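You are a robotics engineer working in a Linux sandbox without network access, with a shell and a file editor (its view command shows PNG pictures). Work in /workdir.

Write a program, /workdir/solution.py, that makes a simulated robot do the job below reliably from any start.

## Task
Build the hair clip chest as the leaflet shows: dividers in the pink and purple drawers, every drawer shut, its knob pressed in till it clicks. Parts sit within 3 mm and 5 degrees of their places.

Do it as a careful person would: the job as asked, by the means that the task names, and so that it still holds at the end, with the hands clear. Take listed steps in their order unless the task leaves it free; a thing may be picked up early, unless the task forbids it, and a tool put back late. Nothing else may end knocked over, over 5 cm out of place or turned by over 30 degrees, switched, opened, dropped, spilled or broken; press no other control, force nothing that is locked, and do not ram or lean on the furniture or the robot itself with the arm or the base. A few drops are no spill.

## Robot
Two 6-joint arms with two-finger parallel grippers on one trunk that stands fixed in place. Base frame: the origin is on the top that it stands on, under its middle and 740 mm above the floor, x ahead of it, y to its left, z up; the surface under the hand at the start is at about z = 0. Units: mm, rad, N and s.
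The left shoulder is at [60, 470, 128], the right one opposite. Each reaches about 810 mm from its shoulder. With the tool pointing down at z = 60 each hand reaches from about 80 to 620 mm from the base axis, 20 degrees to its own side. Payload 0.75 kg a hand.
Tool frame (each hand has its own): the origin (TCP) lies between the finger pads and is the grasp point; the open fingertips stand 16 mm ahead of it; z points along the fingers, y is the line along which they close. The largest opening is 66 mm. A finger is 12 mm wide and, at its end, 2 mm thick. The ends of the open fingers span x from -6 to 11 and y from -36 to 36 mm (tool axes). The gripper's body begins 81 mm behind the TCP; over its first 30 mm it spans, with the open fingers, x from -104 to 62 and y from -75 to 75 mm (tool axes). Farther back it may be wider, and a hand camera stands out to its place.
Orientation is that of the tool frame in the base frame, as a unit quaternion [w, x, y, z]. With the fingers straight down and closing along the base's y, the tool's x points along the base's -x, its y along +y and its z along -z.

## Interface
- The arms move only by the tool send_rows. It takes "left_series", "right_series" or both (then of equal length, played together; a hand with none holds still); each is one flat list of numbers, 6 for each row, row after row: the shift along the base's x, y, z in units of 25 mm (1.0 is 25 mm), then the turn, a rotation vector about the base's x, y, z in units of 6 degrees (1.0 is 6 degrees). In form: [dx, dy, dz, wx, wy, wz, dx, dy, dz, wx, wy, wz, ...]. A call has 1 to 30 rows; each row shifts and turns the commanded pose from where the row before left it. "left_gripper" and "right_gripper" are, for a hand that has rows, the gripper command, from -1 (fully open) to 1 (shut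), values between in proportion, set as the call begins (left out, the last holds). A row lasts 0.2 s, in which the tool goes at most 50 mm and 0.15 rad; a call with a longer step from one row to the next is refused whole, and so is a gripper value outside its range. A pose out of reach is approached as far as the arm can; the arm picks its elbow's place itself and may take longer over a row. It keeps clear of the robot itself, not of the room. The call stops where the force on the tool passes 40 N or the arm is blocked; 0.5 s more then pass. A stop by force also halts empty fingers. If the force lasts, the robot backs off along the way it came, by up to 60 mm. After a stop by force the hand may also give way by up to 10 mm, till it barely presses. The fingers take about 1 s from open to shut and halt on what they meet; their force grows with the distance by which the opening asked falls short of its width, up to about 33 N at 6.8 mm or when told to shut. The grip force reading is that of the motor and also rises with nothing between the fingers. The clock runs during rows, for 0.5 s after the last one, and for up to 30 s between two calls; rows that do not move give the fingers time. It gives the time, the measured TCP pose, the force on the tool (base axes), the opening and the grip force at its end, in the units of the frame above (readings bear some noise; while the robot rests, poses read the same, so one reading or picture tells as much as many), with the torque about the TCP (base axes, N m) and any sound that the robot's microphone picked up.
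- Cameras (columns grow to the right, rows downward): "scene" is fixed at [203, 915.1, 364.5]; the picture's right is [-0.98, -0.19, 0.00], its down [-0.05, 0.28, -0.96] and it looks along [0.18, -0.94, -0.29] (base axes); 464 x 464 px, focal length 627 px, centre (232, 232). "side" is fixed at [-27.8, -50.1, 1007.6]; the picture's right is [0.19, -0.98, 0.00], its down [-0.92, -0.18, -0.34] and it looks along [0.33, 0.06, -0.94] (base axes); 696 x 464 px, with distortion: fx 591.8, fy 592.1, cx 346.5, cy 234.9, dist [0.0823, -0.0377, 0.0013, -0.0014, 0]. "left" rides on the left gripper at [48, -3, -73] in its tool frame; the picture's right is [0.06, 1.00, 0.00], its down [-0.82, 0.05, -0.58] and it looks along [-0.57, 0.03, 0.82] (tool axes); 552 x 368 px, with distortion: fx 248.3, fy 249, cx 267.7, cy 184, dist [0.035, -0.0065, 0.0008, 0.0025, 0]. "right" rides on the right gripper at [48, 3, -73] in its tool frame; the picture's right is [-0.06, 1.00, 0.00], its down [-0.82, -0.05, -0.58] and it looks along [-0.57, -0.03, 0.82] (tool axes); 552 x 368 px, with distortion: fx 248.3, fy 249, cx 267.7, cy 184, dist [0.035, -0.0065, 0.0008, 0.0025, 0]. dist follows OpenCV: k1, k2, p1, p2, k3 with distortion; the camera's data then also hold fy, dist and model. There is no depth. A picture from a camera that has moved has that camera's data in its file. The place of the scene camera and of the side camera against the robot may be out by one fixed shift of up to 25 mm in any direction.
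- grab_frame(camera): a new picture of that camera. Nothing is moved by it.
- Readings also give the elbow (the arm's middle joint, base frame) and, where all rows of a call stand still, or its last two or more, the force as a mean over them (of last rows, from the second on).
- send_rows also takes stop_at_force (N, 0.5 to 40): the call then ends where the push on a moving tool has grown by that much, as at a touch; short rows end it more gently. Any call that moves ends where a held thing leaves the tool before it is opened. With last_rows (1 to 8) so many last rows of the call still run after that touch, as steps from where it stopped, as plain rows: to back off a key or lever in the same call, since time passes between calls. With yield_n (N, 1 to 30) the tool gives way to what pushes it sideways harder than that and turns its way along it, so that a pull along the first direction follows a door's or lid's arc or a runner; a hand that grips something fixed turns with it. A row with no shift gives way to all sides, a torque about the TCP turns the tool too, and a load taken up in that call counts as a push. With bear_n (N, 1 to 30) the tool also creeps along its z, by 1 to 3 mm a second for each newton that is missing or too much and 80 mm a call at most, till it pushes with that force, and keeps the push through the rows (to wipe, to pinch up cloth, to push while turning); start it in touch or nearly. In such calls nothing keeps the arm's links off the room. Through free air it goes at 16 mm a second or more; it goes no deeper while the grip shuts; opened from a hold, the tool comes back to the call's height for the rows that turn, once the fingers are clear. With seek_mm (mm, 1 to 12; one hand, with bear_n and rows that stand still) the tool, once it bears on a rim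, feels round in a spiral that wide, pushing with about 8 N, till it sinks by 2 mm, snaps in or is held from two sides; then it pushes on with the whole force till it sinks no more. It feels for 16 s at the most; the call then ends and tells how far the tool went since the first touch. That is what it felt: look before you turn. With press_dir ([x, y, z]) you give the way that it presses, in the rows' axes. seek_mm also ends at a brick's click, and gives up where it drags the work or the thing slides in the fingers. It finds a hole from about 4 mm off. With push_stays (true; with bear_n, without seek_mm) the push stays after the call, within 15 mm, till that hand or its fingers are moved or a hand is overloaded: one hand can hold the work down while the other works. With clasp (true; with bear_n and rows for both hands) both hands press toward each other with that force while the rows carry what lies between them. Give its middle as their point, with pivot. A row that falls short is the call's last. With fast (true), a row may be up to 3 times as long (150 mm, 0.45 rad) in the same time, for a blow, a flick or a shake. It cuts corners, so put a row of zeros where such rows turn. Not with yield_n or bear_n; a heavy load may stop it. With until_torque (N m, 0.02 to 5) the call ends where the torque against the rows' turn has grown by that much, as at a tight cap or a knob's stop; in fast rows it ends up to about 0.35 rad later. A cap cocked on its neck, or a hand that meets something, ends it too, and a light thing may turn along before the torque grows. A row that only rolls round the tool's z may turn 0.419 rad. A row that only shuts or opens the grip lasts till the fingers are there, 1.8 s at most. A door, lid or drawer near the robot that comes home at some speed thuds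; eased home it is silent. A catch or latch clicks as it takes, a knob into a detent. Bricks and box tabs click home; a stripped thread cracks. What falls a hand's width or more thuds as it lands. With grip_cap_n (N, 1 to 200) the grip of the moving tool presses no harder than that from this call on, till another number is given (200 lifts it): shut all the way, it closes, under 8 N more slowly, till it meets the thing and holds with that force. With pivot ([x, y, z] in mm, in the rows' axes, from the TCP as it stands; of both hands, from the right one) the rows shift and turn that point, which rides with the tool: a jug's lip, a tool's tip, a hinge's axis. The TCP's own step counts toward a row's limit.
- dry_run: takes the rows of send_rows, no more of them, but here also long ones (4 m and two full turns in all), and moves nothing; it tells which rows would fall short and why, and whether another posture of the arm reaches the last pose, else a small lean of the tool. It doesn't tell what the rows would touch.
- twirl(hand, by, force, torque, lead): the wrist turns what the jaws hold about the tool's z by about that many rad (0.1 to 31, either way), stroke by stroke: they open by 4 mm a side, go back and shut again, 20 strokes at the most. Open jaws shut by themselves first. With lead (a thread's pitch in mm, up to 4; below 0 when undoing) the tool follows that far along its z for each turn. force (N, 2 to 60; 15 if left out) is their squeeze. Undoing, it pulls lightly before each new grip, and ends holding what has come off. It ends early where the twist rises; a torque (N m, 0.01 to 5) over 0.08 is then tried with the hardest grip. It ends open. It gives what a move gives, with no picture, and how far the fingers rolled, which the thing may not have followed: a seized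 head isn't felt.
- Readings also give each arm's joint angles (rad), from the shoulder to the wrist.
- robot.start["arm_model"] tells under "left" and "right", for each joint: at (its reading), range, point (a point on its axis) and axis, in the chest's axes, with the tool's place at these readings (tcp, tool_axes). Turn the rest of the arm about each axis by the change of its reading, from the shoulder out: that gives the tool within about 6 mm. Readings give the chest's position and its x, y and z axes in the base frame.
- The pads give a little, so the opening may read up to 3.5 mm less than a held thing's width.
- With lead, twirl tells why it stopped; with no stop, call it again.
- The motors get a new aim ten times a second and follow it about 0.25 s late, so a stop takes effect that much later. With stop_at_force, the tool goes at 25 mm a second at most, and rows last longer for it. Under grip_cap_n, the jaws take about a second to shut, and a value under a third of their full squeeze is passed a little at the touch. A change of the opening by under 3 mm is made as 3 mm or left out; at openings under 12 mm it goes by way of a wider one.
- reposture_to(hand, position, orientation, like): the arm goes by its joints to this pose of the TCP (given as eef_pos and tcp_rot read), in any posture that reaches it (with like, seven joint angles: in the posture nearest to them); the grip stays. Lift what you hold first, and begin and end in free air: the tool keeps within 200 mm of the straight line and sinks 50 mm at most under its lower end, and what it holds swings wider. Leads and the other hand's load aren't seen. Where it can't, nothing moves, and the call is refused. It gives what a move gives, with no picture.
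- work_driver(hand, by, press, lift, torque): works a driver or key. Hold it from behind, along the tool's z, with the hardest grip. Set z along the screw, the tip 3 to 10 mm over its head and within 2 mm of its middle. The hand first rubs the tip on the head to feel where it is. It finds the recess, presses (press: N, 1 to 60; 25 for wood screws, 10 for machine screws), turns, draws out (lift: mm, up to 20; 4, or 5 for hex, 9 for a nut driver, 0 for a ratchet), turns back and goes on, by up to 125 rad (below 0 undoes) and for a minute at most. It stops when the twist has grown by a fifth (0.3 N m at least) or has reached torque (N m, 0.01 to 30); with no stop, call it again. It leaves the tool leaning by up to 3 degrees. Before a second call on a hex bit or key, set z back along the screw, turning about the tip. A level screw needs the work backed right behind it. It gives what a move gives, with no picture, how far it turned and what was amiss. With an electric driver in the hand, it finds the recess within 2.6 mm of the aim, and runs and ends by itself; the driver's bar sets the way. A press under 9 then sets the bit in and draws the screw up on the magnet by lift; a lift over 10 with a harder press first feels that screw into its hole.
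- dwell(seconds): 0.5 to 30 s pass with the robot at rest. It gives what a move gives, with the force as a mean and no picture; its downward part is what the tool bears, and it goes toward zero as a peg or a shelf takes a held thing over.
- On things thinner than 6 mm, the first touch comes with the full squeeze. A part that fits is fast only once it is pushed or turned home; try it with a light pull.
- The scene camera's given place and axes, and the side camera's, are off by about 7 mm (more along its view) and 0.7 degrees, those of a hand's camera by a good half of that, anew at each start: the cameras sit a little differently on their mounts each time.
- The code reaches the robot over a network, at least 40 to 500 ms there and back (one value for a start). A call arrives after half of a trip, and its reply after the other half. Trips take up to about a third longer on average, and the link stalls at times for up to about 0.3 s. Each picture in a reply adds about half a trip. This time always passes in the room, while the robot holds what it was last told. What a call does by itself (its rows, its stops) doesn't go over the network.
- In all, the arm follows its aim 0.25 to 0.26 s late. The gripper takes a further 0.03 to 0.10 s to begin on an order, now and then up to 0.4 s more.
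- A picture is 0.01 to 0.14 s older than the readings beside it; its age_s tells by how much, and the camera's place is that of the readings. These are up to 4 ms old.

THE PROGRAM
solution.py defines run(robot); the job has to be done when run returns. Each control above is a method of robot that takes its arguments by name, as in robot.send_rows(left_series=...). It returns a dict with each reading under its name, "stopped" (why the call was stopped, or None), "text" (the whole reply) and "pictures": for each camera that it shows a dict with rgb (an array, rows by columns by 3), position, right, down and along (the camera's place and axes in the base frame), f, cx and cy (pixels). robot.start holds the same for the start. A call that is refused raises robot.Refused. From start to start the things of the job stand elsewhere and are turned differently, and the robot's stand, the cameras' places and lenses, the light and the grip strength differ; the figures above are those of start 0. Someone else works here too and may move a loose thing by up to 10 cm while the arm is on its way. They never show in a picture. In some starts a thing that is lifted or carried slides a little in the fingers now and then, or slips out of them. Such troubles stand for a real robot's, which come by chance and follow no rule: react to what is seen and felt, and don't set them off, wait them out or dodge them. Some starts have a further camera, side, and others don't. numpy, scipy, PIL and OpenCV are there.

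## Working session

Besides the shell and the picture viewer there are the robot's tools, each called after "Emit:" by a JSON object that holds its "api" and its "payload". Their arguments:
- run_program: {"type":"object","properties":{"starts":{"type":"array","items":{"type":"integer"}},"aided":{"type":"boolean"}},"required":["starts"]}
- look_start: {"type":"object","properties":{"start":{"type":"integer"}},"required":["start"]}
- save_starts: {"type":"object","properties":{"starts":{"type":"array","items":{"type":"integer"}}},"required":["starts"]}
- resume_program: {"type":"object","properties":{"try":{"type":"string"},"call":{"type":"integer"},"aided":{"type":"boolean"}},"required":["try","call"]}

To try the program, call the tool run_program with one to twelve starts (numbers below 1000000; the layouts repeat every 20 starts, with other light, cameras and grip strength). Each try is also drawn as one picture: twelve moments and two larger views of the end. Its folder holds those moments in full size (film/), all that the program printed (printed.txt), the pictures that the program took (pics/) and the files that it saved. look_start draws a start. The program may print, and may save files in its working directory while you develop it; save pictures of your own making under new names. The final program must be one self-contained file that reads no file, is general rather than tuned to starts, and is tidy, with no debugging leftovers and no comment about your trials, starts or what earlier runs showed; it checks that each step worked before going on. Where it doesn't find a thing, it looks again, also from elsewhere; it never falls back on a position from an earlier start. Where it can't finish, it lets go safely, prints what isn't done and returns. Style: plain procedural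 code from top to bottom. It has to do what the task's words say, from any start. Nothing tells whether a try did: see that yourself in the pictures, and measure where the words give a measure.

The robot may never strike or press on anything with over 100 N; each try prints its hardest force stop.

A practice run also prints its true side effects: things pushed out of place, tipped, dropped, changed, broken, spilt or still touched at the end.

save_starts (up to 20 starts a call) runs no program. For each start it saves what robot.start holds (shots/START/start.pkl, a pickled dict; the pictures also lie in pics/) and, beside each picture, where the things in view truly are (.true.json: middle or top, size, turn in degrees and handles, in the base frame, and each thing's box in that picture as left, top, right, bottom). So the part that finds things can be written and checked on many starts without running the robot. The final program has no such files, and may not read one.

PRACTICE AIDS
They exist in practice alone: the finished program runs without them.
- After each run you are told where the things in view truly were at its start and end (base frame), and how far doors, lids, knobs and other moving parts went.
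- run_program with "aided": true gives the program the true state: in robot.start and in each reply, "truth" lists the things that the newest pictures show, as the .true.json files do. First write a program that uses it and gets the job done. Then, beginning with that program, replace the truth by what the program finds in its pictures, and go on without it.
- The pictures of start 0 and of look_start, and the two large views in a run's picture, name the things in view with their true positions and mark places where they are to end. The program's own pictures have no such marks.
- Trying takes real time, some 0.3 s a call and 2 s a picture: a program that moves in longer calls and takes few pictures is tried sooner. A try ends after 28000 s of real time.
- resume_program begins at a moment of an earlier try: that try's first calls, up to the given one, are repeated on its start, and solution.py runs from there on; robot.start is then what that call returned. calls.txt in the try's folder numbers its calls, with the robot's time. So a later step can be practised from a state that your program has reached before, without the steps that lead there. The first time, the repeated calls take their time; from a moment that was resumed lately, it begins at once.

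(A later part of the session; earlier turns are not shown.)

```bash
cd /workdir; ls; ls src dev; wc -l src/* solution.py; cat dev/final.py; cat dev/mk.sh
```

```text
__pycache__
all_truth.txt
dev
final_047.py
final_059.py
final_065.py
final_066.py
final_071.py
final_072.py
final_076.py
pics
runs
shots
solution.py
src
src_029
src_037
src_041
src_042
src_046
src_047
src_057
src_059
src_063
src_065
src_067
src_071
src_072
src_076
start0
v
dev:
__pycache__
an2.py
an3.py
an4.py
an5.py
an_move.py
ask1.py
ask2.py
ask3.py
bench.py
bench2.py
bench3.py
brief.py
bt1.py
bt1_0.pkl
bt1_1.pkl
bt2.py
bt3.py
bund.py
cal1.pkl
cal1.py
cal2.py
col1.py
crop.py
dbg.py
dry.py
dry.sh
ed.py
final.py
fing1.py
fing2.pkl
fing2.py
fing3.py
fit1.pkl
fit1.py
fit2.pkl
fit2.py
fit2d.pkl
fit2t.pkl
fr1.py
fr2.py
fr3.py
fr4.py
fr5.py
fr6.py
g1.py
g2.py
g3.py
headmap.py
k1.py
k10.py
k11.py
k12.py
k13.py
k14.py
k15.py
k16.py
k17.py
k18.py
k2.py
k20.py
k21.py
k22.py
k23.py
k24.py
k3.py
k4.py
k5.py
k6.py
k7.py
k8.py
k9.py
knobmap.py
lib.py
mk.sh
mshow.py
p1.py
p2.py
p3.py
p4.py
p5.py
p6.py
pics.py
plot.py
rect1.py
rib.py
rib2.pkl
rib2.py
rib3.py
rp1.py
rp2.py
rp3.py
rp4.py
rp5.py
rp6.py
rp7.py
rp8.py
s1.py
s2.py
s3.py
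s4.py
s5.py
show.py
stat.py
t.py
t_move.py
t_move2.py
tp1.py
tv1.py
v0.py
x1.py
x10.py
x11.py
x12.py
x2.py
x3.py
x4.py
x5.py
x6.py
x7.py
x8.py
x9.py
zoom.py

src:
a_geo.py
b_arm.py
c_model.py
d_vis.py
e_filter.py
f_hands.py
g_steps.py
    87 src/a_geo.py
   296 src/b_arm.py
   105 src/c_model.py
   295 src/d_vis.py
   397 src/e_filter.py
   512 src/f_hands.py
   480 src/g_steps.py
  2113 solution.py
  4285 total
import ast,glob,re,collections
text=''.join(open(f).read() for f in sorted(glob.glob('/workdir/src/[a-y]_*.py')))
text=''.join(l for l in text.splitlines(True) if not re.match(r'\s*(log|note)\(',l))
tree=ast.parse(text)
open('/workdir/solution.py','w').write(text)
loads=collections.Counter(n.id for n in ast.walk(tree) if isinstance(n,ast.Name) and isinstance(n.ctx,ast.Load))
top=set()
for n in tree.body:
    if isinstance(n,(ast.FunctionDef,ast.ClassDef)): top.add(n.name)
    elif isinstance(n,ast.Assign): top|={m.id for t in n.targets for m in ast.walk(t) if isinstance(m,ast.Name)}
    elif isinstance(n,(ast.Import,ast.ImportFrom)): top|={a.asname or a.name for a in n.names}
print('unused top',[t for t in top if not loads[t]])
import builtins
for f in tree.body:
    if isinstance(f,ast.FunctionDef):
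        st={n.id for n in ast.walk(f) if isinstance(n,ast.Name) and isinstance(n.ctx,ast.Store)}
        st|={a.arg for n in ast.walk(f) if isinstance(n,ast.arguments) for a in n.args+n.kwonlyargs+[x for x in (n.vararg,n.kwarg) if x]}
        st|={n.name for n in ast.walk(f) if isinstance(n,(ast.FunctionDef,ast.ExceptHandler)) and n is not f and n.name}
        ld={n.id for n in ast.walk(f) if isinstance(n,ast.Name) and isinstance(n.ctx,ast.Load)}
        if st-ld-{'_'}: print('unused in',f.name,st-ld-{'_'})
        if ld-st-top-set(dir(builtins)): print('UNDEFINED in',f.name,ld-st-top-set(dir(builtins)))
        if st&top: print('shadows in',f.name,st&top)
print(len(text.splitlines()),'lines; longest',max(map(len,text.splitlines())))
#!/bin/bash
cd /workdir; cat src/[a-y]_*.py dev/dbg.py dev/$1.py | sed 's/quality=matched.sum() \/ edge\["size"\].sum())/quality=matched.sum() \/ edge["size"].sum(), kind=kind, pixels=pixels, matched=matched \/ edge["size"])/' > solution.py; python3 -m py_compile solution.py
```

```bash
cd /workdir; cat src/a_geo.py src/b_arm.py src/c_model.py
```

```text
"""Builds the hair clip chest in the order of its leaflet.

Every part has a model of its edges. The hand cameras fit these models, and one Kalman filter
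keeps the parts' poses together with the errors of the arms' joints and the cameras' mounts.
Units are mm, rad and N unless a name says degrees; poses are 4 x 4 matrices.
"""
import cv2
import numpy as np
from scipy.spatial.transform import Rotation

X, Y, Z = np.eye(3)
DOWN = np.diag([-1.0, 1.0, -1.0, 1.0])
PAD = np.array([3.0, 0.0, 12.0])


class Trouble(Exception):
    """A step did not work out."""


class Blocked(Trouble):
    """Something keeps the fingers from a part."""


# ---------------------------------------------------------------- geometry

def pose(position=(0, 0, 0), turn=(0, 0, 0)):
    T = np.eye(4)
    T[:3, :3] = cv2.Rodrigues(np.array(turn, float))[0]
    T[:3, 3] = position
    return T


def shift(x=0.0, y=0.0, z=0.0):
    return pose((x, y, z))


def spin(axis, degrees):
    return pose(turn=axis * np.radians(degrees))


def inverse(T):
    out = np.eye(4)
    out[:3, :3] = T[:3, :3].T
    out[:3, 3] = -T[:3, :3].T @ T[:3, 3]
    return out


def carry(T, points):
    return np.asarray(points, float) @ T[:3, :3].T + T[:3, 3]


def turn_of(T):
    return Rotation.from_matrix(T[:3, :3]).as_rotvec()


def nudge(T, step):
    """T after a small shift and turn in its own axes."""
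    return T @ pose(step[:3], step[3:])


def step_to(A, B):
    """The shift and turn, in A's axes, that take A to B."""
    D = inverse(A) @ B
    return np.r_[D[:3, 3], turn_of(D)]


def adjoint(T):
    A = np.zeros((6, 6))
    A[:3, :3] = A[3:, 3:] = T[:3, :3]
    A[:3, 3:] = np.cross(T[:3, 3], T[:3, :3].T).T
    return A


def heading(T):
    return np.degrees(np.arctan2(T[1, 0], T[0, 0]))


def wrap(degrees):
    return (degrees + 180) % 360 - 180


def unit(v):
    return v / (np.linalg.norm(v, axis=-1, keepdims=True) + 1e-12)


def norm(v):
    return float(np.linalg.norm(v))


# ---------------------------------------------------------------- arms

JOINTS = [0, 1, 3, 4, 5, 6]
STIFFNESS = np.array([230.0, 280.0, 270.0, 48.0, 80.0, 10.0])
LOCAL_ERROR = 0.0013
WALL_Y = -550.0
ELBOW_Y = WALL_Y + 45
arms = {}
sounds = []


def chain(hand, q):
    """The tool's pose, and the joints' axes and places, at the joint angles q."""
    arm = arms[hand]
    T = shift(z=arm["trunk"])
    axes, places = np.zeros((6, 3)), np.zeros((6, 3))
    for j in range(6):
        axes[j] = T[:3, :3] @ arm["axes"][j]
        places[j] = carry(T, arm["places"][j])
        joint = pose(turn=arm["axes"][j] * (q[j] - arm["home"][j]))
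        joint[:3, 3] = arm["places"][j] - joint[:3, :3] @ arm["places"][j]
        T = T @ joint
    return T @ arm["tool"], axes, places


def jacobian(hand, q):
    """The tool's pose, and how the joints shift and turn it in its own axes."""
    T, axes, places = chain(hand, q)
    return T, np.r_[(np.cross(axes, T[:3, 3] - places) @ T[:3, :3]).T, (axes @ T[:3, :3]).T]


def weight_torque(hand, q):
    """Roughly what the arm's own weight puts on each joint, in N m."""
    T, axes, p = chain(hand, q)
    masses = [(1, 0.79, (p[1] + 2 * p[2]) / 3), (2, 0.32, (p[2] + p[3]) / 2), (3, 0.41, (p[3] + p[4]) / 2),
              (4, 0.12, (p[4] + p[5]) / 2), (5, 0.7, carry(T, (-10, 0, -110)))]
    torque = np.zeros(6)
    for link, mass, middle in masses:
        torque[:link + 1] += mass * 0.00981 * (np.cross(middle - p, -Z) * axes).sum(1)[:link + 1]
    return torque


def local_share(hand, q):
    """How much of the joint error found at the last look still holds at q."""
    return 0.93 * np.exp(-norm(q - arms[hand]["looked"]) / 0.6)


def joint_error(hand, q):
    arm = arms[hand]
    return arm["offset"] + arm["flex"] * weight_torque(hand, q) + arm["local"] * local_share(hand, q)


def true_joints(hand):
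    return arms[hand]["q"] + joint_error(hand, arms[hand]["q"])


def tool(hand):
    """Where the tool truly is, as far as the filter knows."""
    return chain(hand, true_joints(hand))[0]


def solve(hand, goal, q=None):
    """Joint angles that put the tool at goal (near q if given), or None."""
    if q is None:
        reach = carry(goal, (0, 0, -200)) - arms[hand]["places"][0]
        sign = arms[hand]["axes"][0][2]
        q = np.array([np.arctan2(reach[1], reach[0]) * sign, 0.1, 1.5, 0.0, 1.4, 0.0])
        across = inverse(chain(hand, q)[0]) @ goal
        roll = np.arctan2(across[1, 0] - across[0, 1], across[0, 0] + across[1, 1])
        q[5] = roll * jacobian(hand, q)[1][5, 5]
    q = q.copy()
    for _ in range(40):
        T, J = jacobian(hand, q)
        step = np.linalg.lstsq(J, step_to(T, goal), rcond=1e-7)[0]
        q += step / max(1.0, np.abs(step).max() / 0.3)
        if np.abs(step).max() < 1e-5:
            q[5] = (q[5] + np.pi) % (2 * np.pi) - np.pi
            return q if norm(step_to(T, goal)) < 0.1 else None
    return None


def read_pose(reply, hand):
    w, x, y, z = reply[hand + "_tcp_rot"]
    return pose(reply[hand + "_eef_pos"], Rotation.from_quat([x, y, z, w]).as_rotvec())


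def take_readings(reply):
    """Joins the coarse joint readings and the finer pose reading of each arm."""
    for hand, arm in arms.items():
        q = np.array(reply[hand + "_joint angles"])[JOINTS]
        T, J = jacobian(hand, q)
        weight = 1 / np.array([0.13] * 3 + [0.0008] * 3)
        A = np.r_[J * weight[:, None], np.eye(6) / 0.0006]
        b = np.r_[step_to(T, read_pose(reply, hand)) * weight, np.zeros(6)]
        arm["q"] = q + np.linalg.lstsq(A, b, rcond=None)[0]
        arm["width"] = reply[hand + "_width"]
    sounds.extend(text for text in reply["text"].split("\n") if text.startswith("heard"))


def set_up_arms(start):
    for hand in ("left", "right"):
        model = start["arm_model"][hand]
        tip = pose(model["tcp"], turn_of(np.array(model["tool_axes"]).T))
        arms[hand] = dict(axes=unit(np.array(model["axis"])[JOINTS]), places=np.array(model["point"])[JOINTS],
                          home=np.array(model["at"])[JOINTS], limits=np.array(model["range"])[JOINTS],
                          tool=tip, trunk=round(start["chest position"][2]), offset=np.zeros(6), flex=np.zeros(6),
                          local=np.zeros(6), looked=np.zeros(6), trim=np.zeros(6), way_out=[], leaning=None, barred=[])
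    take_readings(start)


def friction(hand, q):
    """The middle and the half width of the lead that the command needs to move each joint."""
    load = weight_torque(hand, q)[1]
    middle = np.array([0, -0.002 - 0.003 * load, -0.0055, 0, -0.001, 0]) + arms[hand]["trim"]
    return middle, np.array([0.0025, 0.0085 + 0.0015 * abs(load), 0.0075, 0.0025, 0.004, 0.0025])


def send_rows(robot, hand, series, **options):
    """One call. A stop or a row that falls short leaves the command in doubt, and is trouble."""
    reply = robot.send_rows(**{hand + "_series": series}, **options)
    take_readings(reply)
    if "out of reach" in reply["text"]:
        arms[hand]["barred"].append(arms[hand]["command"])
    if reply["stopped"] or "out of reach" in reply["text"]:
        arms[hand]["command"] = chain(hand, arms[hand]["q"])[0]
        raise Trouble(reply["stopped"] or "the arm fell short")


def send(robot, hand, commands):
    """Sends joint commands as rows of tool steps."""
    arm = arms[hand]
    rows, last = [], arm["command"]
    for q in commands:
        T = chain(hand, q)[0]
        row = np.r_[(T[:3, 3] - last[:3, 3]) / 25, np.degrees(turn_of(T @ inverse(last))) / 6]
        pieces = int(max(norm(row[:3]) / 1.9, norm(row[3:]) / 1.35)) + 1
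        rows += [row / pieces] * pieces
        last = T
    arm["command"] = last
    for first in range(0, len(rows), 30):
        send_rows(robot, hand, [float(v) for v in np.ravel(rows[first:first + 30])])


def drive(robot, hand, path, origin=None):
    """Follows a path of joint readings, leading each joint by its friction, and relaxes at the end.

    In free air, what is missed at the end trims the next command. A path from a given origin may touch things.
    """
    arm = arms[hand]
    commands, last = [], arm["q"] if origin is None else origin
    for q in path:
        middle, half = friction(hand, q)
        sense = np.sign(q - last) * (np.abs(q - last) > 2e-4)
        last = np.where(sense != 0, q, last)
        commands.append(q + middle + sense * half)
    send(robot, hand, commands + [commands[-1]] * 2 + [path[-1] + middle])
    if origin is None:
        log('    fr d', hand, *np.r_[path[-1], sense, (path[-1] - arm["q"]) * 1000, arm["trim"] * 1000].round(2))
        arm["trim"] += 0.6 * np.clip(path[-1] - arm["q"], -0.01, 0.01) * (sense != 0)


def inch(robot, hand, miss):
    """Makes up a small miss (tool axes) with waist, elbow and wrist. The command only shifts, which it does exactly."""
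    arm = arms[hand]
    q, J = arm["q"], jacobian(hand, arm["q"])[1]
    moved, idle = [0, 2, 4], [1, 3, 5]
    step = np.zeros(6)
    step[moved] = np.linalg.solve(J[:3, moved].T @ J[:3, moved] + 900 * np.eye(3), J[:3, moved].T @ miss)
    sense = np.sign(step) * (np.abs(step) * np.linalg.norm(J[:3], axis=0) > 0.15)
    middle, half = friction(hand, q)
    now = solve(hand, arm["command"], q)
    commands = []
    for lead in (sense * half, sense * half, 0):
        change = q + step + middle + lead - now
        turn = J[3:, moved] @ change[moved]
        change[idle] = -np.linalg.solve(J[3:, idle].T @ J[3:, idle] + 0.01 * np.eye(3), J[3:, idle].T @ turn)
        commands.append(now + change)
    send(robot, hand, commands)
    log('    fr i', hand, *np.r_[q, sense, (q + step - arm["q"]) * 1000, arm["trim"] * 1000].round(2))
    arm["trim"] += 0.8 * np.clip(q + step - arm["q"], -0.006, 0.006) * (sense != 0)


def readings_for(hand, q):
    """What the joints read when they truly stand at q."""
    return q - joint_error(hand, q - arms[hand]["offset"])


def line(hand, q, goals, pace):
    """True joint angles along straight lines from q through the goals, at most pace mm apart."""
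    path = []
    for goal in goals:
        T = chain(hand, q)[0]
        turn = step_to(T, goal)[3:]
        count = int(max(norm(goal[:3, 3] - T[:3, 3]), norm(turn) * 250) / pace) + 1
        for f in np.arange(1, count + 1) / count:
            between = T @ pose(turn=turn * f)
            between[:3, 3] += (goal[:3, 3] - T[:3, 3]) * f
            q = solve(hand, between, q)
            if q is None:
                raise Trouble("a pose on the way is out of reach")
            path.append(q)
    return path


def move(robot, hand, *goals, pace=20.0):
    drive(robot, hand, [readings_for(hand, q) for q in line(hand, true_joints(hand), goals, pace)])


def press(robot, hand, *goals, pace=2.0):
    """Aims at the goals in turn, from the first on. The soft joints give about 1 mm for each N."""
    q = solve(hand, goals[0], true_joints(hand))
    if q is None:
        raise Trouble("a pose is out of reach")
    drive(robot, hand, [readings_for(hand, p) for p in line(hand, q, goals[1:], pace)], readings_for(hand, q))


def bear(robot, hand, q, start, end):
    """With the tool resting on something at the readings q, changes its push (N, base axes) from start to end."""
    T, J = jacobian(hand, q)
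    middle, half = friction(hand, q)
    forces = np.linspace(start, end, int(norm(end - start) / 2.5) + 2)[1:]
    leads = np.r_[forces, forces[-1:]] @ T[:3, :3] @ J[:3] / 1000 / STIFFNESS
    send(robot, hand, q + middle + leads + np.clip(leads / 2, -half, half))


def wipe(robot, hand, step, force):
    """Shifts the tool by a small step while it pushes with the force (both in base axes)."""
    q = arms[hand]["q"]
    T, J = jacobian(hand, q)
    middle, half = friction(hand, q)
    change = np.linalg.solve(J, np.r_[step @ T[:3, :3], 0, 0, 0])
    lead = force @ T[:3, :3] @ J[:3] / 1000 / STIFFNESS
    lead += middle + np.clip(half * change / 0.002 + lead / 2, -half, half)
    send(robot, hand, [q + lead + change * f for f in np.r_[np.linspace(0, 1, int(norm(step)) + 2), 1]])


def strain(hand, *poses):
    """How near the poses come to the arm's limits, or to goals that it fell short of: 0 at ease, infinite out of reach."""
    total, limits = 0.0, arms[hand]["limits"]
    for T in poses:
        q = solve(hand, T)
        if q is None:
            return np.inf
        reading, elbow = readings_for(hand, q), chain(hand, q)[2][2]
        room = np.r_[reading - limits[:, 0], limits[:, 1] - reading, reading[2] - 0.45, reading[4] - 0.1,
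                     (elbow[:2] - (-70, ELBOW_Y)) / 100]
        if room.min() < 0.08:
            return np.inf
        total += (np.maximum(0, 1 - room / 0.45) ** 2).sum()
        total += 5 * any(norm(step_to(T, goal) * np.repeat((1, 150), 3)) < 40 for goal in arms[hand]["barred"])
    return total


def off_wall(hand, q):
    """The joint angles with the upper arm raised as far as it takes to keep the elbow off the wall."""
    while chain(hand, q)[2][2][1] < ELBOW_Y:
        q = q + np.copysign(0.005, q[0]) * np.array([0, 1, -1, 0, 0, 0])
    return q


def settle(robot, hand, goal, within=0.5, point=(0, 0, 0)):
    """Brings a point of the tool to where the goal has it, unless something is in the way. Returns how far off it is."""
    trim, last = arms[hand]["trim"].copy(), np.inf
    for tries in range(8):
        miss = carry(inverse(tool(hand)) @ goal, point) - point
        log('    settle', miss)
        if norm(miss) > 3 and norm(miss - last) < 1.2:
            arms[hand]["trim"] = trim
            break
        if norm(miss) < within + 0.04 * tries ** 2 or tries == 7:
            break
        if norm(miss) > 2.5 or norm(step_to(tool(hand), goal)[3:]) > 0.012:
            move(robot, hand, goal)
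        else:
            inch(robot, hand, miss)
        last = miss
    return norm(miss)


def set_grip(robot, hand, width):
    """Asks for an opening in mm, 0 for the full squeeze, and waits for the fingers."""
    if abs(arms[hand]["width"] - width) > 2:
        rows = 1 + int(abs(arms[hand]["width"] - width) / 16)
        send_rows(robot, hand, [0.0] * 6 * rows, **{hand + "_gripper": 1 - width / 33})


def take_command(robot, hand):
    """Gives the arm its present pose outright, so that its command is known from then on."""
    q = arms[hand]["q"]
    T = chain(hand, q + friction(hand, q)[0])[0]
    x, y, z, w = Rotation.from_matrix(T[:3, :3]).as_quat()
    take_readings(robot.reposture_to(hand=hand, position=T[:3, 3].tolist(), orientation=[w, x, y, z],
                                     like=np.insert(q, 2, 0.0).tolist()))
    arms[hand]["command"] = T


# ---------------------------------------------------------------- the parts' shapes
# A part's origin is the middle of its foot; x runs along its width and its front faces -y.

PLINTH, FLOOR, STOREY = 18.0, 4.3, 39.2
DRAWERS = ("purple", "green", "pink")
DRAWER_HEIGHT, RIB_HEIGHT, HOLE_HEIGHT = 34.0, 27.4, 17.0
DIVIDER_PLACE = shift(0, 3.05, 3.8)


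def tier_boxes(z):
    top = z + STOREY
    return [(-68, 68, -50, 50, z, z + FLOOR), (-68, -60, -50, 50, z, top), (60, 68, -50, 50, z, top),
            (-68, 68, 44.8, 50, z, top), (-3, 3, -50, 50, z, top)]


DRAWER_BOXES = [(-28, 28, -47, 47, 0, 3), (-28, -25, -47, 47, 0, DRAWER_HEIGHT), (25, 28, -47, 47, 0, DRAWER_HEIGHT),
                (-28, 28, 44, 47, 0, DRAWER_HEIGHT), (-28, 28, -47, -41, 0, DRAWER_HEIGHT)]
RIB_BOXES = [(x, x + 5, y, y + 2.6, 0, RIB_HEIGHT) for x in (-26.8, 21.8) for y in (-1.65, 5.15)]
KNOB_PROFILE = [(0.7, 0), (0.7, 1.3), (1.4, 2.05), (5.6, 2.05), (5.6, 4.8), (6.3, 4.8), (10.5, 3.3), (11.2, 3.3),
                (11.2, 6.7), (12, 7.5), (19.2, 7.5), (20.2, 6.7), (20.2, 0)]
BOXES = dict(base=tier_boxes(PLINTH) + [(-78, 78, -59, 59, 0, PLINTH)], tier=tier_boxes(0),
             top=[(-68, 68, -50, 50, 0, 10), (-33, 33, -6, 6, 26, 36)], divider=[(-24.5, 24.5, -1.5, 1.5, 0, 28)],
             purple=DRAWER_BOXES + RIB_BOXES, green=DRAWER_BOXES, pink=DRAWER_BOXES + RIB_BOXES,
             rack=[(-40, 40, -40, 40, -5, 7)],
             knob=[(-a, a, -b, b, 12, 19) for a, b in ((7.1, 2.4), (5.3, 5.3), (2.4, 7.1))]
             + [(-3.1, 3.1, -3.1, 3.1, 6, 6.5), (-2.5, 2.5, -2.5, 2.5, 6, 20), (-1, 1, -1, 1, 0, 6)])
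COLOUR = dict(base="wood", tier="wood", top="wood", divider="white", purple="purple", green="green", pink="pink",
              knob="brass", rack=None)
COUNTS = dict(base=1, tier=2, top=1, purple=2, green=2, pink=2, divider=4, knob=6)
# How each kind may rest: on the table, on a tray or in a rack; a knob also lying or on its head.
RESTS = dict(base=[shift()], tier=[shift(z=4)], top=[shift(z=4)], purple=[shift(z=4)], green=[shift(z=4)], pink=[shift(z=4)],
             divider=[shift(z=5)], knob=[shift(z=6), shift(z=11) @ spin(Y, -90), shift(z=23) @ spin(Y, 180)])
# How a drawer may have tipped over: onto an end, onto a side, or upside down.
TIPPED_RESTS = [shift(0, -17, 47) @ spin(X, -90), shift(-17, 0, 28) @ spin(Y, 90), shift(z=34) @ spin(Y, 180)]
LIKE_SIDES = dict(top=[shift(), spin(Z, 180)], divider=[shift(), spin(Z, 180)], knob=[spin(Z, a) for a in range(0, 360, 30)])
shapes = {}


def inside(boxes, points):
    return ((points[:, None] > boxes[:, 0::2]) & (points[:, None] < boxes[:, 1::2])).all(2).any(1)


def hidden(boxes, eye, points):
    """Which points a box hides from the eye."""
    d = points - eye + 1e-9
    low, high = (boxes[:, 0::2] + 0.15 - eye) / d[:, None], (boxes[:, 1::2] - 0.15 - eye) / d[:, None]
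    enter, leave = np.minimum(low, high).max(2), np.maximum(low, high).min(2)
    return ((enter < leave) & (enter < 1) & (leave > 0)).any(1)


def box_edges(boxes, spacing):
    """Samples of the outer edges: point, the normals of the two faces, the length that each stands for."""
    rows = []
    for box in boxes:
        for a in range(3):
            b, c = (a + 1) % 3, (a + 2) % 3
            length = box[2 * a + 1] - box[2 * a]
            count = max(1, int(round(length / spacing)))
            for i, j in ((0, 0), (0, 1), (1, 0), (1, 1)):
                for k in range(count):
                    point = np.zeros(3)
                    point[[a, b, c]] = box[2 * a] + (k + 0.5) * length / count, box[2 * b + i], box[2 * c + j]
                    rows.append(np.r_[point, np.eye(3)[b] * (2 * i - 1), np.eye(3)[c] * (2 * j - 1), length / count])
    E = np.array(rows)
    p, m, n = E[:, :3], 0.2 * E[:, 3:6], 0.2 * E[:, 6:9]
    return np.unique(E[~(inside(boxes, p + m - n) | inside(boxes, p - m + n) | inside(boxes, p + m + n))].round(4), axis=0)


def round_edges(profile):
    """The like for a turned part: its rims, and the lines between narrow facets along it."""
    rows = []
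    profile = np.array(profile, float)
    runs = unit(np.diff(profile, axis=0))
    for angle in np.arange(36) * 10.0:
        here, before, after = (spin(Z, angle + d)[:3, :3] for d in (0, -5, 5))
        normals = [np.array([dz, 0, -dr]) for dz, dr in runs]
        for k, ((z0, r0), (z1, r1)) in enumerate(zip(profile[:-1], profile[1:])):
            if k and runs[k - 1, 0] * runs[k, 1] < runs[k - 1, 1] * runs[k, 0] and (r0 > 4 or angle % 30 == 0):
                length = r0 / (5.7 if r0 > 4 else 1.9)
                rows.append(np.r_[here @ (r0, 0, z0), here @ normals[k - 1], here @ normals[k], length])
            for f in (np.arange(int(z1 - z0)) + 0.5) / max(int(z1 - z0), 1):
                point = here @ (r0 + f * (r1 - r0), 0, z0 + f * (z1 - z0))
                rows.append(np.r_[point, before @ normals[k], after @ normals[k], 1])
    return np.array(rows)


def shape(kind):
    """A kind's boxes, edge samples (with a number for the line that each lies on) and bounds."""
    if kind not in shapes:
        boxes = np.array(BOXES[kind], float)
        E = round_edges(KNOB_PROFILE) if kind == "knob" else box_edges(boxes, 1.5 if kind == "divider" else 3.0)
        if kind == "base":
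            E = E[(np.abs(E[:, 0]) < 69) | (np.abs(E[:, 1]) < 50.5)]
        if kind == "top":
            E = E[E[:, 2] < 11]
        if kind in DRAWERS:
            faint = (np.abs(E[:, 0]) < 24.5) & (np.abs(E[:, 1]) < 9) & ((E[:, 1] > 7) | (E[:, 4] + E[:, 7] == 0))
            ring = [np.array([np.cos(a), 0, np.sin(a)]) for a in np.arange(12) * np.pi / 6]
            E = np.r_[E[~faint], [np.r_[2.6 * r + (0, -47, HOLE_HEIGHT), -Y, -r, 1.5] for r in ring]]
        lines = np.c_[E[:, 3:9].round(), (E[:, :3] * E[:, 3:6]).sum(1).round(), (E[:, :3] * E[:, 6:9]).sum(1).round()]
        E = np.c_[E, np.unique(lines + 0.0, axis=0, return_inverse=True)[1].ravel()]
        shapes[kind] = dict(boxes=boxes, edges=E, low=boxes[:, 0::2].min(0), high=boxes[:, 1::2].max(0))
    return shapes[kind]
```

```bash
cd /workdir; cat src/f_hands.py
```

```text
# ---------------------------------------------------------------- moving among the parts

PARK = dict(left=shift(250, 300, 230) @ DOWN, right=shift(270, -300, 230) @ DOWN)
BODY = np.array([(x, y, z) for x in np.linspace(-104, 62, 8) for y in np.linspace(-75, 75, 7) for z in (-81, -110)]
                + [(x, y, -62) for x in (30, 64) for y in (-21, 0, 21)]
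                + [(x, y, z) for x in (-35, 35) for y in (-35, 35) for z in (-140, -170, -200)])


def other_hand(hand):
    return "left" if hand == "right" else "right"


def held(hand):
    return next((name for name, part in parts.items() if part["hand"] == hand), None)


def clashes(points, margin, but=None):
    """Whether any of the points comes within the margin of a known part."""
    for name in known():
        form, p = shape(parts[name]["kind"]), carry(inverse(where(name)), points)
        if name != but and ((p > form["low"] - margin) & (p < form["high"] + margin)).all(1).any():
            return True
    return False


def cramped(T, name):
    """Whether the gripper at T is behind the robot, or near the table, wall, pole, an arm's foot or another part."""
    points = carry(T, BODY)
    near_room = (points < (-20, WALL_Y + 10, 13)).any(1)
    near_pole = np.linalg.norm(points[:, :2], axis=1) < np.where(points[:, 2] < 120, 66, 25)
    near_foot = T[2, 3] < 100 and any(norm(T[:2, 3] - arm["places"][0][:2]) < 145 for arm in arms.values())
    return near_room.any() or near_pole.any() or near_foot or clashes(points, np.array([12, 12, 4]), name)


def stop_leaning(robot, hand):
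    """Takes the hand off the chest if it holds that down."""
    arm = arms[hand]
    if arm["leaning"] is not None:
        push, arm["leaning"] = arm["leaning"], None
        bear(robot, hand, arm["q"], push, 0 * push)
        move(robot, hand, shift(z=35) @ tool(hand), pace=10)


def travel(robot, hand, goal):
    """Rises till all is clear, crosses by the joints so that the wrist turns the way it can, and comes down to the goal."""
    stop_leaning(robot, hand)
    here, name = tool(hand), held(hand)
    points = np.vstack([BODY, *finger_points(FINGER_HULLS[0], arms[hand]["width"])]
                       + ([carry(parts[name]["pose"], shape(parts[name]["kind"])["edges"][::5, :3])] if name else []))
    for height in np.arange(min(here[2, 3], goal[2, 3]), 330, 15):
        up, over = (shift(z=max(0.0, height - T[2, 3])) @ T for T in (here, goal))
        rise, end = line(hand, true_joints(hand), [up], 15.0), solve(hand, over)
        if end is None:
            raise Trouble("a pose is out of reach")
        count = int(max(np.abs(end - rise[-1]).max() / 0.11, norm(over[:3, 3] - up[:3, 3]) / 28)) + 2
        across = []
        for f in (1 - np.cos(np.linspace(0, np.pi, count + 1)[1:])) / 4 + np.linspace(0, 0.5, count + 1)[1:]:
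            between = rise[-1] + (end - rise[-1]) * f
            T = chain(hand, between)[0]
            raised = solve(hand, shift(z=max(0.0, height - T[2, 3])) @ T, between)
            across.append(off_wall(hand, between if raised is None else raised))
        swept = np.vstack([carry(chain(hand, q)[0], points) for q in rise[-1:] + across])
        if swept[:, 2].min() > 45 and not clashes(swept, np.array([25, 25, 18])):
            break
    drive(robot, hand, [readings_for(hand, off_wall(hand, q)) for q in rise + across + line(hand, end, [goal], 15.0)])


def park(robot, hand):
    if norm(tool(hand)[:3, 3] - PARK[hand][:3, 3]) > 40:
        travel(robot, hand, PARK[hand])


def make_way(robot, hand, point):
    """Parks the other hand, unless that holds the chest down well away from the point."""
    other = other_hand(hand)
    if arms[other]["leaning"] is None or point[1] < tool(other)[1, 3] + 130:
        park(robot, other)


def grasps(point, turns, leans):
    """Tool poses in a part's axes with the pads at the point, each with a cost: the first lean is the best."""
    return [(shift(*point) @ spin(Z, turn) @ spin(Y, -lean) @ DOWN @ pose(-PAD), abs(lean - leans[0]) / 100)
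            for turn in turns for lean in leans]


def easiest(hand, options, *places):
    """The grasp that strains the arm least with the part at and just above these places, and its cost."""
    costs = [cost + strain(hand, *[shift(z=rise) @ T @ G for T in places for rise in (0, 45)]) for G, cost in options]
    return options[int(np.argmin(costs))][0], min(costs)


# ---------------------------------------------------------------- looking for parts

SURVEY_ROWS = (318, 200, 430)


def look_down(robot, hand, point, distance, leans=(0, 15, 30, 45)):
    """A picture from above with the point clear of the fingers, or None if the arm can't get there."""
    options = [(G @ shift(0.325 * distance - 17, 0, -distance), cost + 0.3 * (turn != 0)) for turn in (0, 40, -40, 80, -80)
               for G, cost in grasps((0, 0, 0), (turn,), leans)]
    costs = [np.inf if cramped(pose(point) @ G, None) else cost + strain(hand, pose(point) @ G) for G, cost in options]
    if min(costs) == np.inf:
        return None
    make_way(robot, hand, point)
    travel(robot, hand, pose(point) @ options[int(np.argmin(costs))][0])
    set_grip(robot, hand, 66)
    return look(robot, hand)


def forget_likes(view, kind):
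    """Has the picture's loose parts of this kind's colour made out anew, as a missing part may have passed for one."""
    for name in known():
        part = parts[name]
        part["lost"] = COLOUR[part["kind"]] == COLOUR[kind] and not part["built"] and share_in_view(view, name) > 0.7


def survey(robot, rows, kind=None):
    """Looks the table over in rows, with each hand on its own side, till a part of the kind is found.

    The drawers' side comes first. They show how high things stand, which tells the wooden parts apart.
    """
    for hand in arms:
        park(robot, hand)
    for x in rows:
        for hand, lanes in (("right", (-370, -215, -60)), ("left", (370, 215, 60))):
            for y in lanes:
                view = look_down(robot, hand, (x, y, 0), 220, (-10, 5, 20, 35))
                if view and kind:
                    forget_likes(view, kind)
                if view:
                    take_stock(view)
                if kind and loose(kind):
                    return


def look_for(robot, hand, kind, point, distance):
    """Looks at a point, with the other hand if need be. Returns the parts of the kind that it makes out afresh."""
    view = look_down(robot, hand, point, distance) or look_down(robot, other_hand(hand), point, distance)
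    if not view:
        return []
    for name in loose(kind):
        parts[name]["lost"] = share_in_view(view, name) > 0.7 and not sight(view, name, (0,))
    others = loose(kind)
    discover(view, [kind])
    return [name for name in loose(kind) if name not in others]


def find(robot, hand, kind):
    """A loose part of the kind, freshly made out from close above. One that has strayed comes first."""
    for tries in range(6):
        seen = []
        if kind in strays:
            spot = strays.pop(kind)
            for ahead in (0, -90, 70):
                seen = seen or look_for(robot, hand, kind, spot + ahead * X, 240)
        if not loose(kind):
            survey(robot, SURVEY_ROWS, kind)
        if loose(kind):
            name = min(seen or loose(kind), key=lambda name: norm(where(name)[:2, 3] - (250, 0)))
            spot = np.mean(bounds(kind, where(name)), axis=0)
            lose(name)
            seen = look_for(robot, hand, kind, spot, max(130, 2.1 * norm(shape(kind)["high"][:2])) * (1 + 0.1 * tries))
            if seen:
                del strays[kind]
                return min(seen, key=lambda other: norm(where(other)[:3, 3] - spot))
        elif tries:
            break
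        suspect(kind)
    raise Trouble("no loose " + kind + " part is to be seen")


def sight_all(robot, hand, *names):
    """Takes a picture and measures the parts in it. Returns those that did not show."""
    view = look(robot, hand)
    return [name for name in names if not sight(view, name)]


def must_see(robot, hand, *names):
    """Measures the parts, if need be again from higher up. A loose one that does not show counts as lost."""
    unseen = sight_all(robot, hand, *names)
    if unseen:
        move(robot, hand, shift(z=15) @ tool(hand), pace=8)
        unseen = sight_all(robot, hand, *unseen)
    for name in unseen:
        if not parts[name]["built"] and not parts[name]["hand"]:
            lose(name)
            suspect(parts[name]["kind"])
        raise Trouble(name + " is not where it was")


# ---------------------------------------------------------------- taking and placing

# Per kind: grasps, the width between the pads, and the opening on the way in.
GRIPS = dict(base=(grasps((0, 0, PLINTH + STOREY - 16), (90, -90), (0, 15, -15, 25, -25, 35, -35)), 6, 34),
             tier=(grasps((0, 0, STOREY - 14), (90,), (0, 10, 20, 30, 40)), 6, 30),
             top=(grasps((0, 0, 30), (180,), (-20, -30, -40)), 12, 30),
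             divider=(grasps((0, 0, 25), (90,), (0, 10, 20, 30, 40)), 49, 62),
             knob=(grasps((0, 0, 16), (0,), (45, 52)), 15, 25),
             **dict.fromkeys(DRAWERS, (grasps((0, -34, 18), (90,), (0, 10, -10, 20)), 56, 66)))
# Grasps for shifting a knob that lies too awkwardly for those, or stands on its head.
SPARE_KNOB_GRASPS = grasps((-1, 0, 14), (0,), (90, 70, 110, 52, 128, 145)) + grasps((-1, 0, 14), (180,), (-135, -145))
SIDE_STEPS = ((0, 0), (0, 0), (1, 0), (-1, 0), (0, 1), (0, -1), (1, 1), (-1, -1), (1, -1), (-1, 1),
              (2, 0), (-2, 0), (0, 2), (0, -2))


def grip_holds(hand):
    return -3.8 < arms[hand]["width"] - arms[hand]["gripped"] < 1.5


def choose_grasp(hands, name, options, *places):
    """The hand and the grasp that take a part to the places most easily, if need be by another of its like sides."""
    kind, choices = parts[name]["kind"], [(np.inf, None, None, shift())]
    slant = 0.25 if kind == "knob" else 0.35
    for side in LIKE_SIDES.get(kind, [shift()]):
        T = where(name) @ side
        roomy = [(G, cost) for G, cost in options if abs((T @ G)[2, 1]) < slant and not cramped(T @ G, name)]
        turned = kind == "top" and abs(wrap(heading(T) - heading(places[0]))) > 90
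        for hand in hands:
            reached = [(G, cost) for G, cost in roomy if solve(hand, T @ G @ shift(z=-65)) is not None]
            if reached:
                G, cost = easiest(hand, reached, T, *places)
                choices.append((cost + turned, hand, G, side))
    _, hand, G, side = min(choices, key=lambda choice: choice[0])
    respin(name, side)
    return hand, G


def take_hold(hand, name, G):
    """Enters a part as held: the pads centre it and square it, and leave the rest as it stood."""
    parts[name].update(origin=where(name), grasp=G, racked=False)
    G = nudge(G, step_to(G, inverse(where(name)) @ tool(hand)) * (1, 0, 1, 0, 1, 0))
    A = adjoint(G @ pose(PAD))
    put(name, inverse(G), A @ sigmas(np.array([1.0, 0.5, 1.0]), np.array([2.0, 2.0, 1.5])) @ A.T, hand=hand)


def choose_rest(view, name):
    """Tells rests apart that look alike from above: a knob level or on its collar, a drawer facing this way or that."""
    T = where(name)
    if parts[name]["kind"] == "knob":
        middle, turns, margin = shift(z=14), [spin(unit(np.cross(Z, T[2, :3])), -25 if T[2, 2] > 0.2 else 25)], 1
    else:
        middle, turns, margin = shift(z=DRAWER_HEIGHT / 2), [spin(axis, 180) for axis in (X, Y, Z)], 6
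    best, merit = shift(), merit_of(measure(view, name, play(name, 1))) + margin
    for side in [middle @ turn @ inverse(middle) for turn in turns]:
        respin(name, side)
        other = merit_of(measure(view, name, play(name, 1)))
        log('  rest', merit, other)
        respin(name, inverse(side))
        if other > merit:
            best, merit = side, other
    respin(name, best)


def rake(robot, hand, goal):
    """Where a finger has landed on a rack, draws the knob between the open fingers sideways till both can sink.

    Returns how far they stay short of the grasp.
    """
    racks = np.mean([part["origin"][:3, 3] for part in parts.values()
                     if part["kind"] in ("divider", "knob") and "origin" in part], axis=0)
    away = 17 if (goal[:3, 3] - racks) @ goal[:3, 1] > 0 else -17
    lightly = shift(z=tool(hand)[2, 3] - goal[2, 3] - 1)
    for aside in (goal @ shift(y=away), goal @ shift(y=-away)):
        press(robot, hand, goal, lightly @ goal, lightly @ aside, aside)
        goal, miss = aside, settle(robot, hand, aside, 1.2, PAD)
        log('  raked', step_to(tool(hand), goal))
        if miss < 4:
            break
    return miss


def pick(robot, hand, name, G, width, opening):
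    """Looks at the part twice on the way in, grips it, checks the grip and lifts it, unless it is the base."""
    make_way(robot, hand, where(name)[:3, 3])
    travel(robot, hand, where(name) @ G @ shift(z=-65))
    set_grip(robot, hand, 66)
    lying = parts[name]["kind"] == "knob" and not parts[name]["racked"]
    if lying and where(name)[2, 2] > -0.7:
        choose_rest(look(robot, hand), name)
    must_see(robot, hand, name)
    set_grip(robot, hand, opening)
    move(robot, hand, where(name) @ G @ shift(z=-26), pace=12)
    must_see(robot, hand, name)
    goal = where(name) @ G
    arms[hand].update(way_out=[goal @ shift(z=-40)], gripped=width)
    move(robot, hand, goal @ shift(z=-20), goal, pace=7)
    miss = settle(robot, hand, goal, 0.9, PAD)
    log('  pick miss', name, step_to(tool(hand), goal) * [1, 1, 1, 57, 57, 57])
    if miss > 4 and lying and goal[2, 2] < -0.9:
        miss = rake(robot, hand, goal)
    if miss > 4.5:
        move(robot, hand, arms[hand]["way_out"].pop(), pace=8)
        raise Blocked("something is in the way of " + name)
    set_grip(robot, hand, 0)
    if not grip_holds(hand):
        set_grip(robot, hand, opening)
        raise Trouble("the grip on " + name + " failed")
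    take_hold(hand, name, G)
    arms[hand]["way_out"] = []
    if name != "base":
        move(robot, hand, shift(z=25) @ tool(hand), pace=6)


def spare_place():
    """A free place before the chest where a drawer can stand."""
    places = [where("base") @ shift(x, -150) for x in (0, -50, 50)]
    return min(places, key=lambda place: clashes(place[None, :3, 3], 25))


def within_reach(hand, name, T):
    """Whether the hand can work on the part at T, coming from above or along its fingers."""
    return not cramped(T, name) and strain(hand, T, shift(z=45) @ T, T @ shift(z=-65)) < np.inf


def knob_places(name):
    """Free places before the chest where the left hand can take a lying knob, even if that has rolled round a little."""
    rest = shift(z=7.5) @ spin(Y, -90) @ spin(Z, 180)
    spots = [where("base") @ shift(x, y) @ spin(Z, turn)
             for x, y in ((-110, -175), (-180, -190), (-50, -180)) for turn in range(-30, 330, 15)]
    return [spot @ rest for spot in spots if not clashes(spot[None, :3, 3], 25, name) and all(
        any(within_reach("left", name, spot @ spin(Z, roll) @ rest @ G) for G, _ in GRIPS["knob"][0]) for roll in (0, -15, 15))]


def plan_knob_shift(name):
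    """The hand and the grip that can take a knob as it rests and lay it at one of its free places."""
    places = knob_places(name)
    for hand in arms:
        options = [(G, cost) for G, cost in SPARE_KNOB_GRASPS if any(within_reach(hand, name, T @ G) for T in places)]
        G = choose_grasp([hand], name, options)[1]
        if G is not None:
            return hand, (G, *GRIPS["knob"][1:])
    return None, None


def spare_drawer_grips():
    """Ways to take a drawer however it rests: by its front wall, across its width at either end, or across its height."""
    grips = [(G, 6, 26) for G, _ in grasps((0, -44, 27), (0, 180), (0, 20, -20))]
    for side in (1, -1):
        for way in (1, -1):
            leans = way * np.array((35, 45, 55, 0, 90, 125, 135, 145, 180))
            grips += [(G, 6, 26) for G, _ in grasps((8 * side, -44, 27), (90 - 90 * side * way,), leans[:3])]
            grips += [(G, 56, 66) for G, _ in grasps((0, -34 * side, 17), (90 * side * way,), leans)]
        grips += [(spin(Y, 90 * side) @ G, 34, 56) for G, _ in grasps((-17 * side, -42, 14), (90, -90), (0, 25, -25))]
    return grips


def plan_regrasp(name):
    """The first of the few easy moves that bring a drawer upright to the spare place: its hand, grip and place."""
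    spot = spare_place()
    rests = [shift()] + TIPPED_RESTS + [rest @ spin(Z, 180) for rest in TIPPED_RESTS[:2]]
    places = [spot @ spin(Z, turn) @ rest for rest in rests for turn in range(0, 360, 45)]
    ways = [(hand, grip) for hand in arms for grip in spare_drawer_grips()]
    costs = np.full((len(places) + 1, len(ways)), np.inf)
    for i, place in enumerate(places + [where(name)]):
        for k, (hand, (G, width, _)) in enumerate(ways):
            T = place @ G
            if T[2, 2] < -0.5 and abs(T[2, 1]) < 0.35 and not cramped(T, name):
                costs[i, k] = 1 + width / 100 + strain(hand, T, T @ shift(z=-65), shift(z=45) @ T)
    moves = costs[:, None] + costs[None, :-1]
    to_go = np.where(np.arange(len(places)) == 0, 0, np.inf)
    for _ in range(3):
        to_go = np.minimum(to_go, (moves[:-1].min(2) + to_go).min(1))
    totals = moves[-1] + to_go[:, None]
    i, k = np.unravel_index(totals.argmin(), totals.shape)
    log('  plan', totals.min(), i, k)
    return (*ways[k], places[i]) if totals[i, k] < np.inf else (None, None, None)


def look_from_beside(robot, name):
    """Makes sure which way a tipped drawer faces."""
    T = where(name)
    middle, facing = carry(T, (0, 0, DRAWER_HEIGHT / 2)), T[:3, 1 if T[2, 2] < -0.7 else 2]
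    aside = np.copysign(80, -facing[0] * facing[1]) * Y
    for point in (middle + aside, middle - aside):
        view = look_down(robot, "left" if middle[1] > 100 else "right", point, 200)
        if view and share_in_view(view, name) > 0.7:
            note(view, name, 0, measure(view, name))
            choose_rest(view, name)
            return


def shift_aside(robot, name):
    """Takes a drawer or a knob any way that it can be reached, and puts it down in the open."""
    hand, place = None, where(name)
    if parts[name]["kind"] in DRAWERS:
        if where(name)[2, 2] < 0.7:
            look_from_beside(robot, name)
        hand, grip, place = plan_regrasp(name)
    elif parts[name]["kind"] == "knob":
        hand, grip = plan_knob_shift(name)
    if hand is None:
        raise Trouble(name + " is out of reach")
    log('  aside', name, hand, where(name)[:3].ravel(), place[:3].ravel(), grip[1])
    pick(robot, hand, name, *grip)
    parts[name]["origin"] = place
    set_down(robot, hand)


def fetch(robot, hand, kind, *places):
    """Finds a part of the kind that is to go to the places, picks it up and lifts it clear, unless the hand holds one."""
    options, width, opening = GRIPS[kind]
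    for other in arms:
        if held(other) and (other != hand or not any((G == parts[held(hand)]["grasp"]).all() for G, _ in options)):
            set_down(robot, other)
    for _ in range(4):
        if held(hand):
            return held(hand)
        name = find(robot, hand, kind)
        G = choose_grasp([hand], name, options, *places)[1]
        try:
            if G is None:
                raise Blocked("there is no room for the hand at " + name)
            pick(robot, hand, name, G, width, opening)
        except Blocked:
            shift_aside(robot, name)
    if not held(hand):
        raise Trouble("no " + kind + " part can be taken")
    return held(hand)


def holding(name, place):
    """The tool pose that has the held part at the place."""
    return place @ inverse(parts[name]["pose"])


def offset(name, place, point=(0, 0, 0)):
    """How far a point of the part is from where the place has it, in the place's axes."""
    return carry(inverse(place) @ where(name), point) - point


def line_up(robot, hand, name, mouth, way, side_step, point=(0, 0, 0)):
    """Brings the held part just before the mouth of its seat, or a step to the side of that.

    way is the direction that leads in, in the part's axes. Returns a function that gives the tool's pose with the
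    part so many mm in.
    """
    aside = 0.7 * np.array(side_step) @ [axis for axis in (X, Y, Z) if abs(axis @ way) < 0.5]
    settle(robot, hand, holding(name, mouth @ pose(aside - 2.5 * way)), 0.45, carry(parts[name]["pose"], point))
    before, stand = tool(hand), offset(name, mouth, point)
    log('  before', stand, turn_of(inverse(mouth) @ where(name)) * 57.3, aside)
    miss = stand - aside + 2.5 * way
    if norm(miss - way * max(0.0, miss @ way)) > 4.5:
        raise Trouble(name + " can't be lined up")
    return lambda depth: pose(mouth[:3, :3] @ (aside + depth * way - stand)) @ before


def work_in(robot, hand, name, at, way, watch, eye=None, point=(0, 0, 0), push=5.5, depth=2.2, force=0):
    """Pushes the held part into its seat, at least by the depth; at() is its pose at the mouth.

    Before each push the camera of the hand named eye measures the parts to watch.
    """
    for side_step in SIDE_STEPS:
        if name in sight_all(robot, eye or hand, *watch):
            raise Trouble(name + " is not where it was")
        along, load = line_up(robot, hand, name, at(), way, side_step, point), force * at()[:3, :3] @ way
        press(robot, hand, tool(hand), along(push))
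        log('  pressed', offset(name, at(), point))
        if force:
            bear(robot, hand, arms[hand]["q"], 0 * load, load)
            log('  borne', offset(name, at(), point))
        if offset(name, at(), point) @ way > depth:
            return
        if force:
            bear(robot, hand, arms[hand]["q"], load, 0 * load)
        press(robot, hand, tool(hand), along(-4), pace=3)
    raise Trouble(name + " does not go in")


def set_down(robot, hand):
    """Puts the held part down: a knob in the open, any other at its origin."""
    name = held(hand)
    place, G = parts[name]["origin"], parts[name]["grasp"]
    if parts[name]["kind"] == "knob":
        place = next((T for T in knob_places(name) if within_reach(hand, name, T @ G)), place)
    goal = place @ G
    goal[2, 3] += max(0.0, place[2, 3] - (goal @ parts[name]["pose"])[2, 3])
    make_way(robot, hand, place[:3, 3])
    travel(robot, hand, shift(z=30) @ goal)
    press(robot, hand, shift(z=30) @ goal, goal, pace=5)
    set_grip(robot, hand, min(66, arms[hand]["width"] + 18))
    put(name, place, sigmas(3, 3))
    lose(name)
    move(robot, hand, tool(hand) @ shift(z=-50), pace=10)


def back_out(robot, hand):
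    """Notes a dropped part, leaves the work the way the hand came, and makes sure of the arm's command."""
    arm, name = arms[hand], held(hand)
    way_out, arm["way_out"] = arm["way_out"], []
    if name:
        take_readings(robot.dwell(seconds=1))
    if name and not grip_holds(hand):
        lose(name)
        suspect(parts[name]["kind"])
    if arm["leaning"] is None:
        move(robot, hand, *way_out or [shift(z=15) @ tool(hand)], pace=8)
        take_command(robot, hand)


def recover(robot, afresh):
    """After trouble: backs both hands out, trusts the filter less, and puts held parts down to begin afresh."""
    for hand in arms:
        distrust(hand, 0.003)
    for action in (back_out, set_down) if afresh else (back_out,):
        for hand in arms:
            try:
                if action is back_out or (held(hand) and parts[held(hand)]["kind"] != "divider"):
                    action(robot, hand)
            except (Trouble, robot.Refused) as trouble:
                print("Trouble:", trouble)
```

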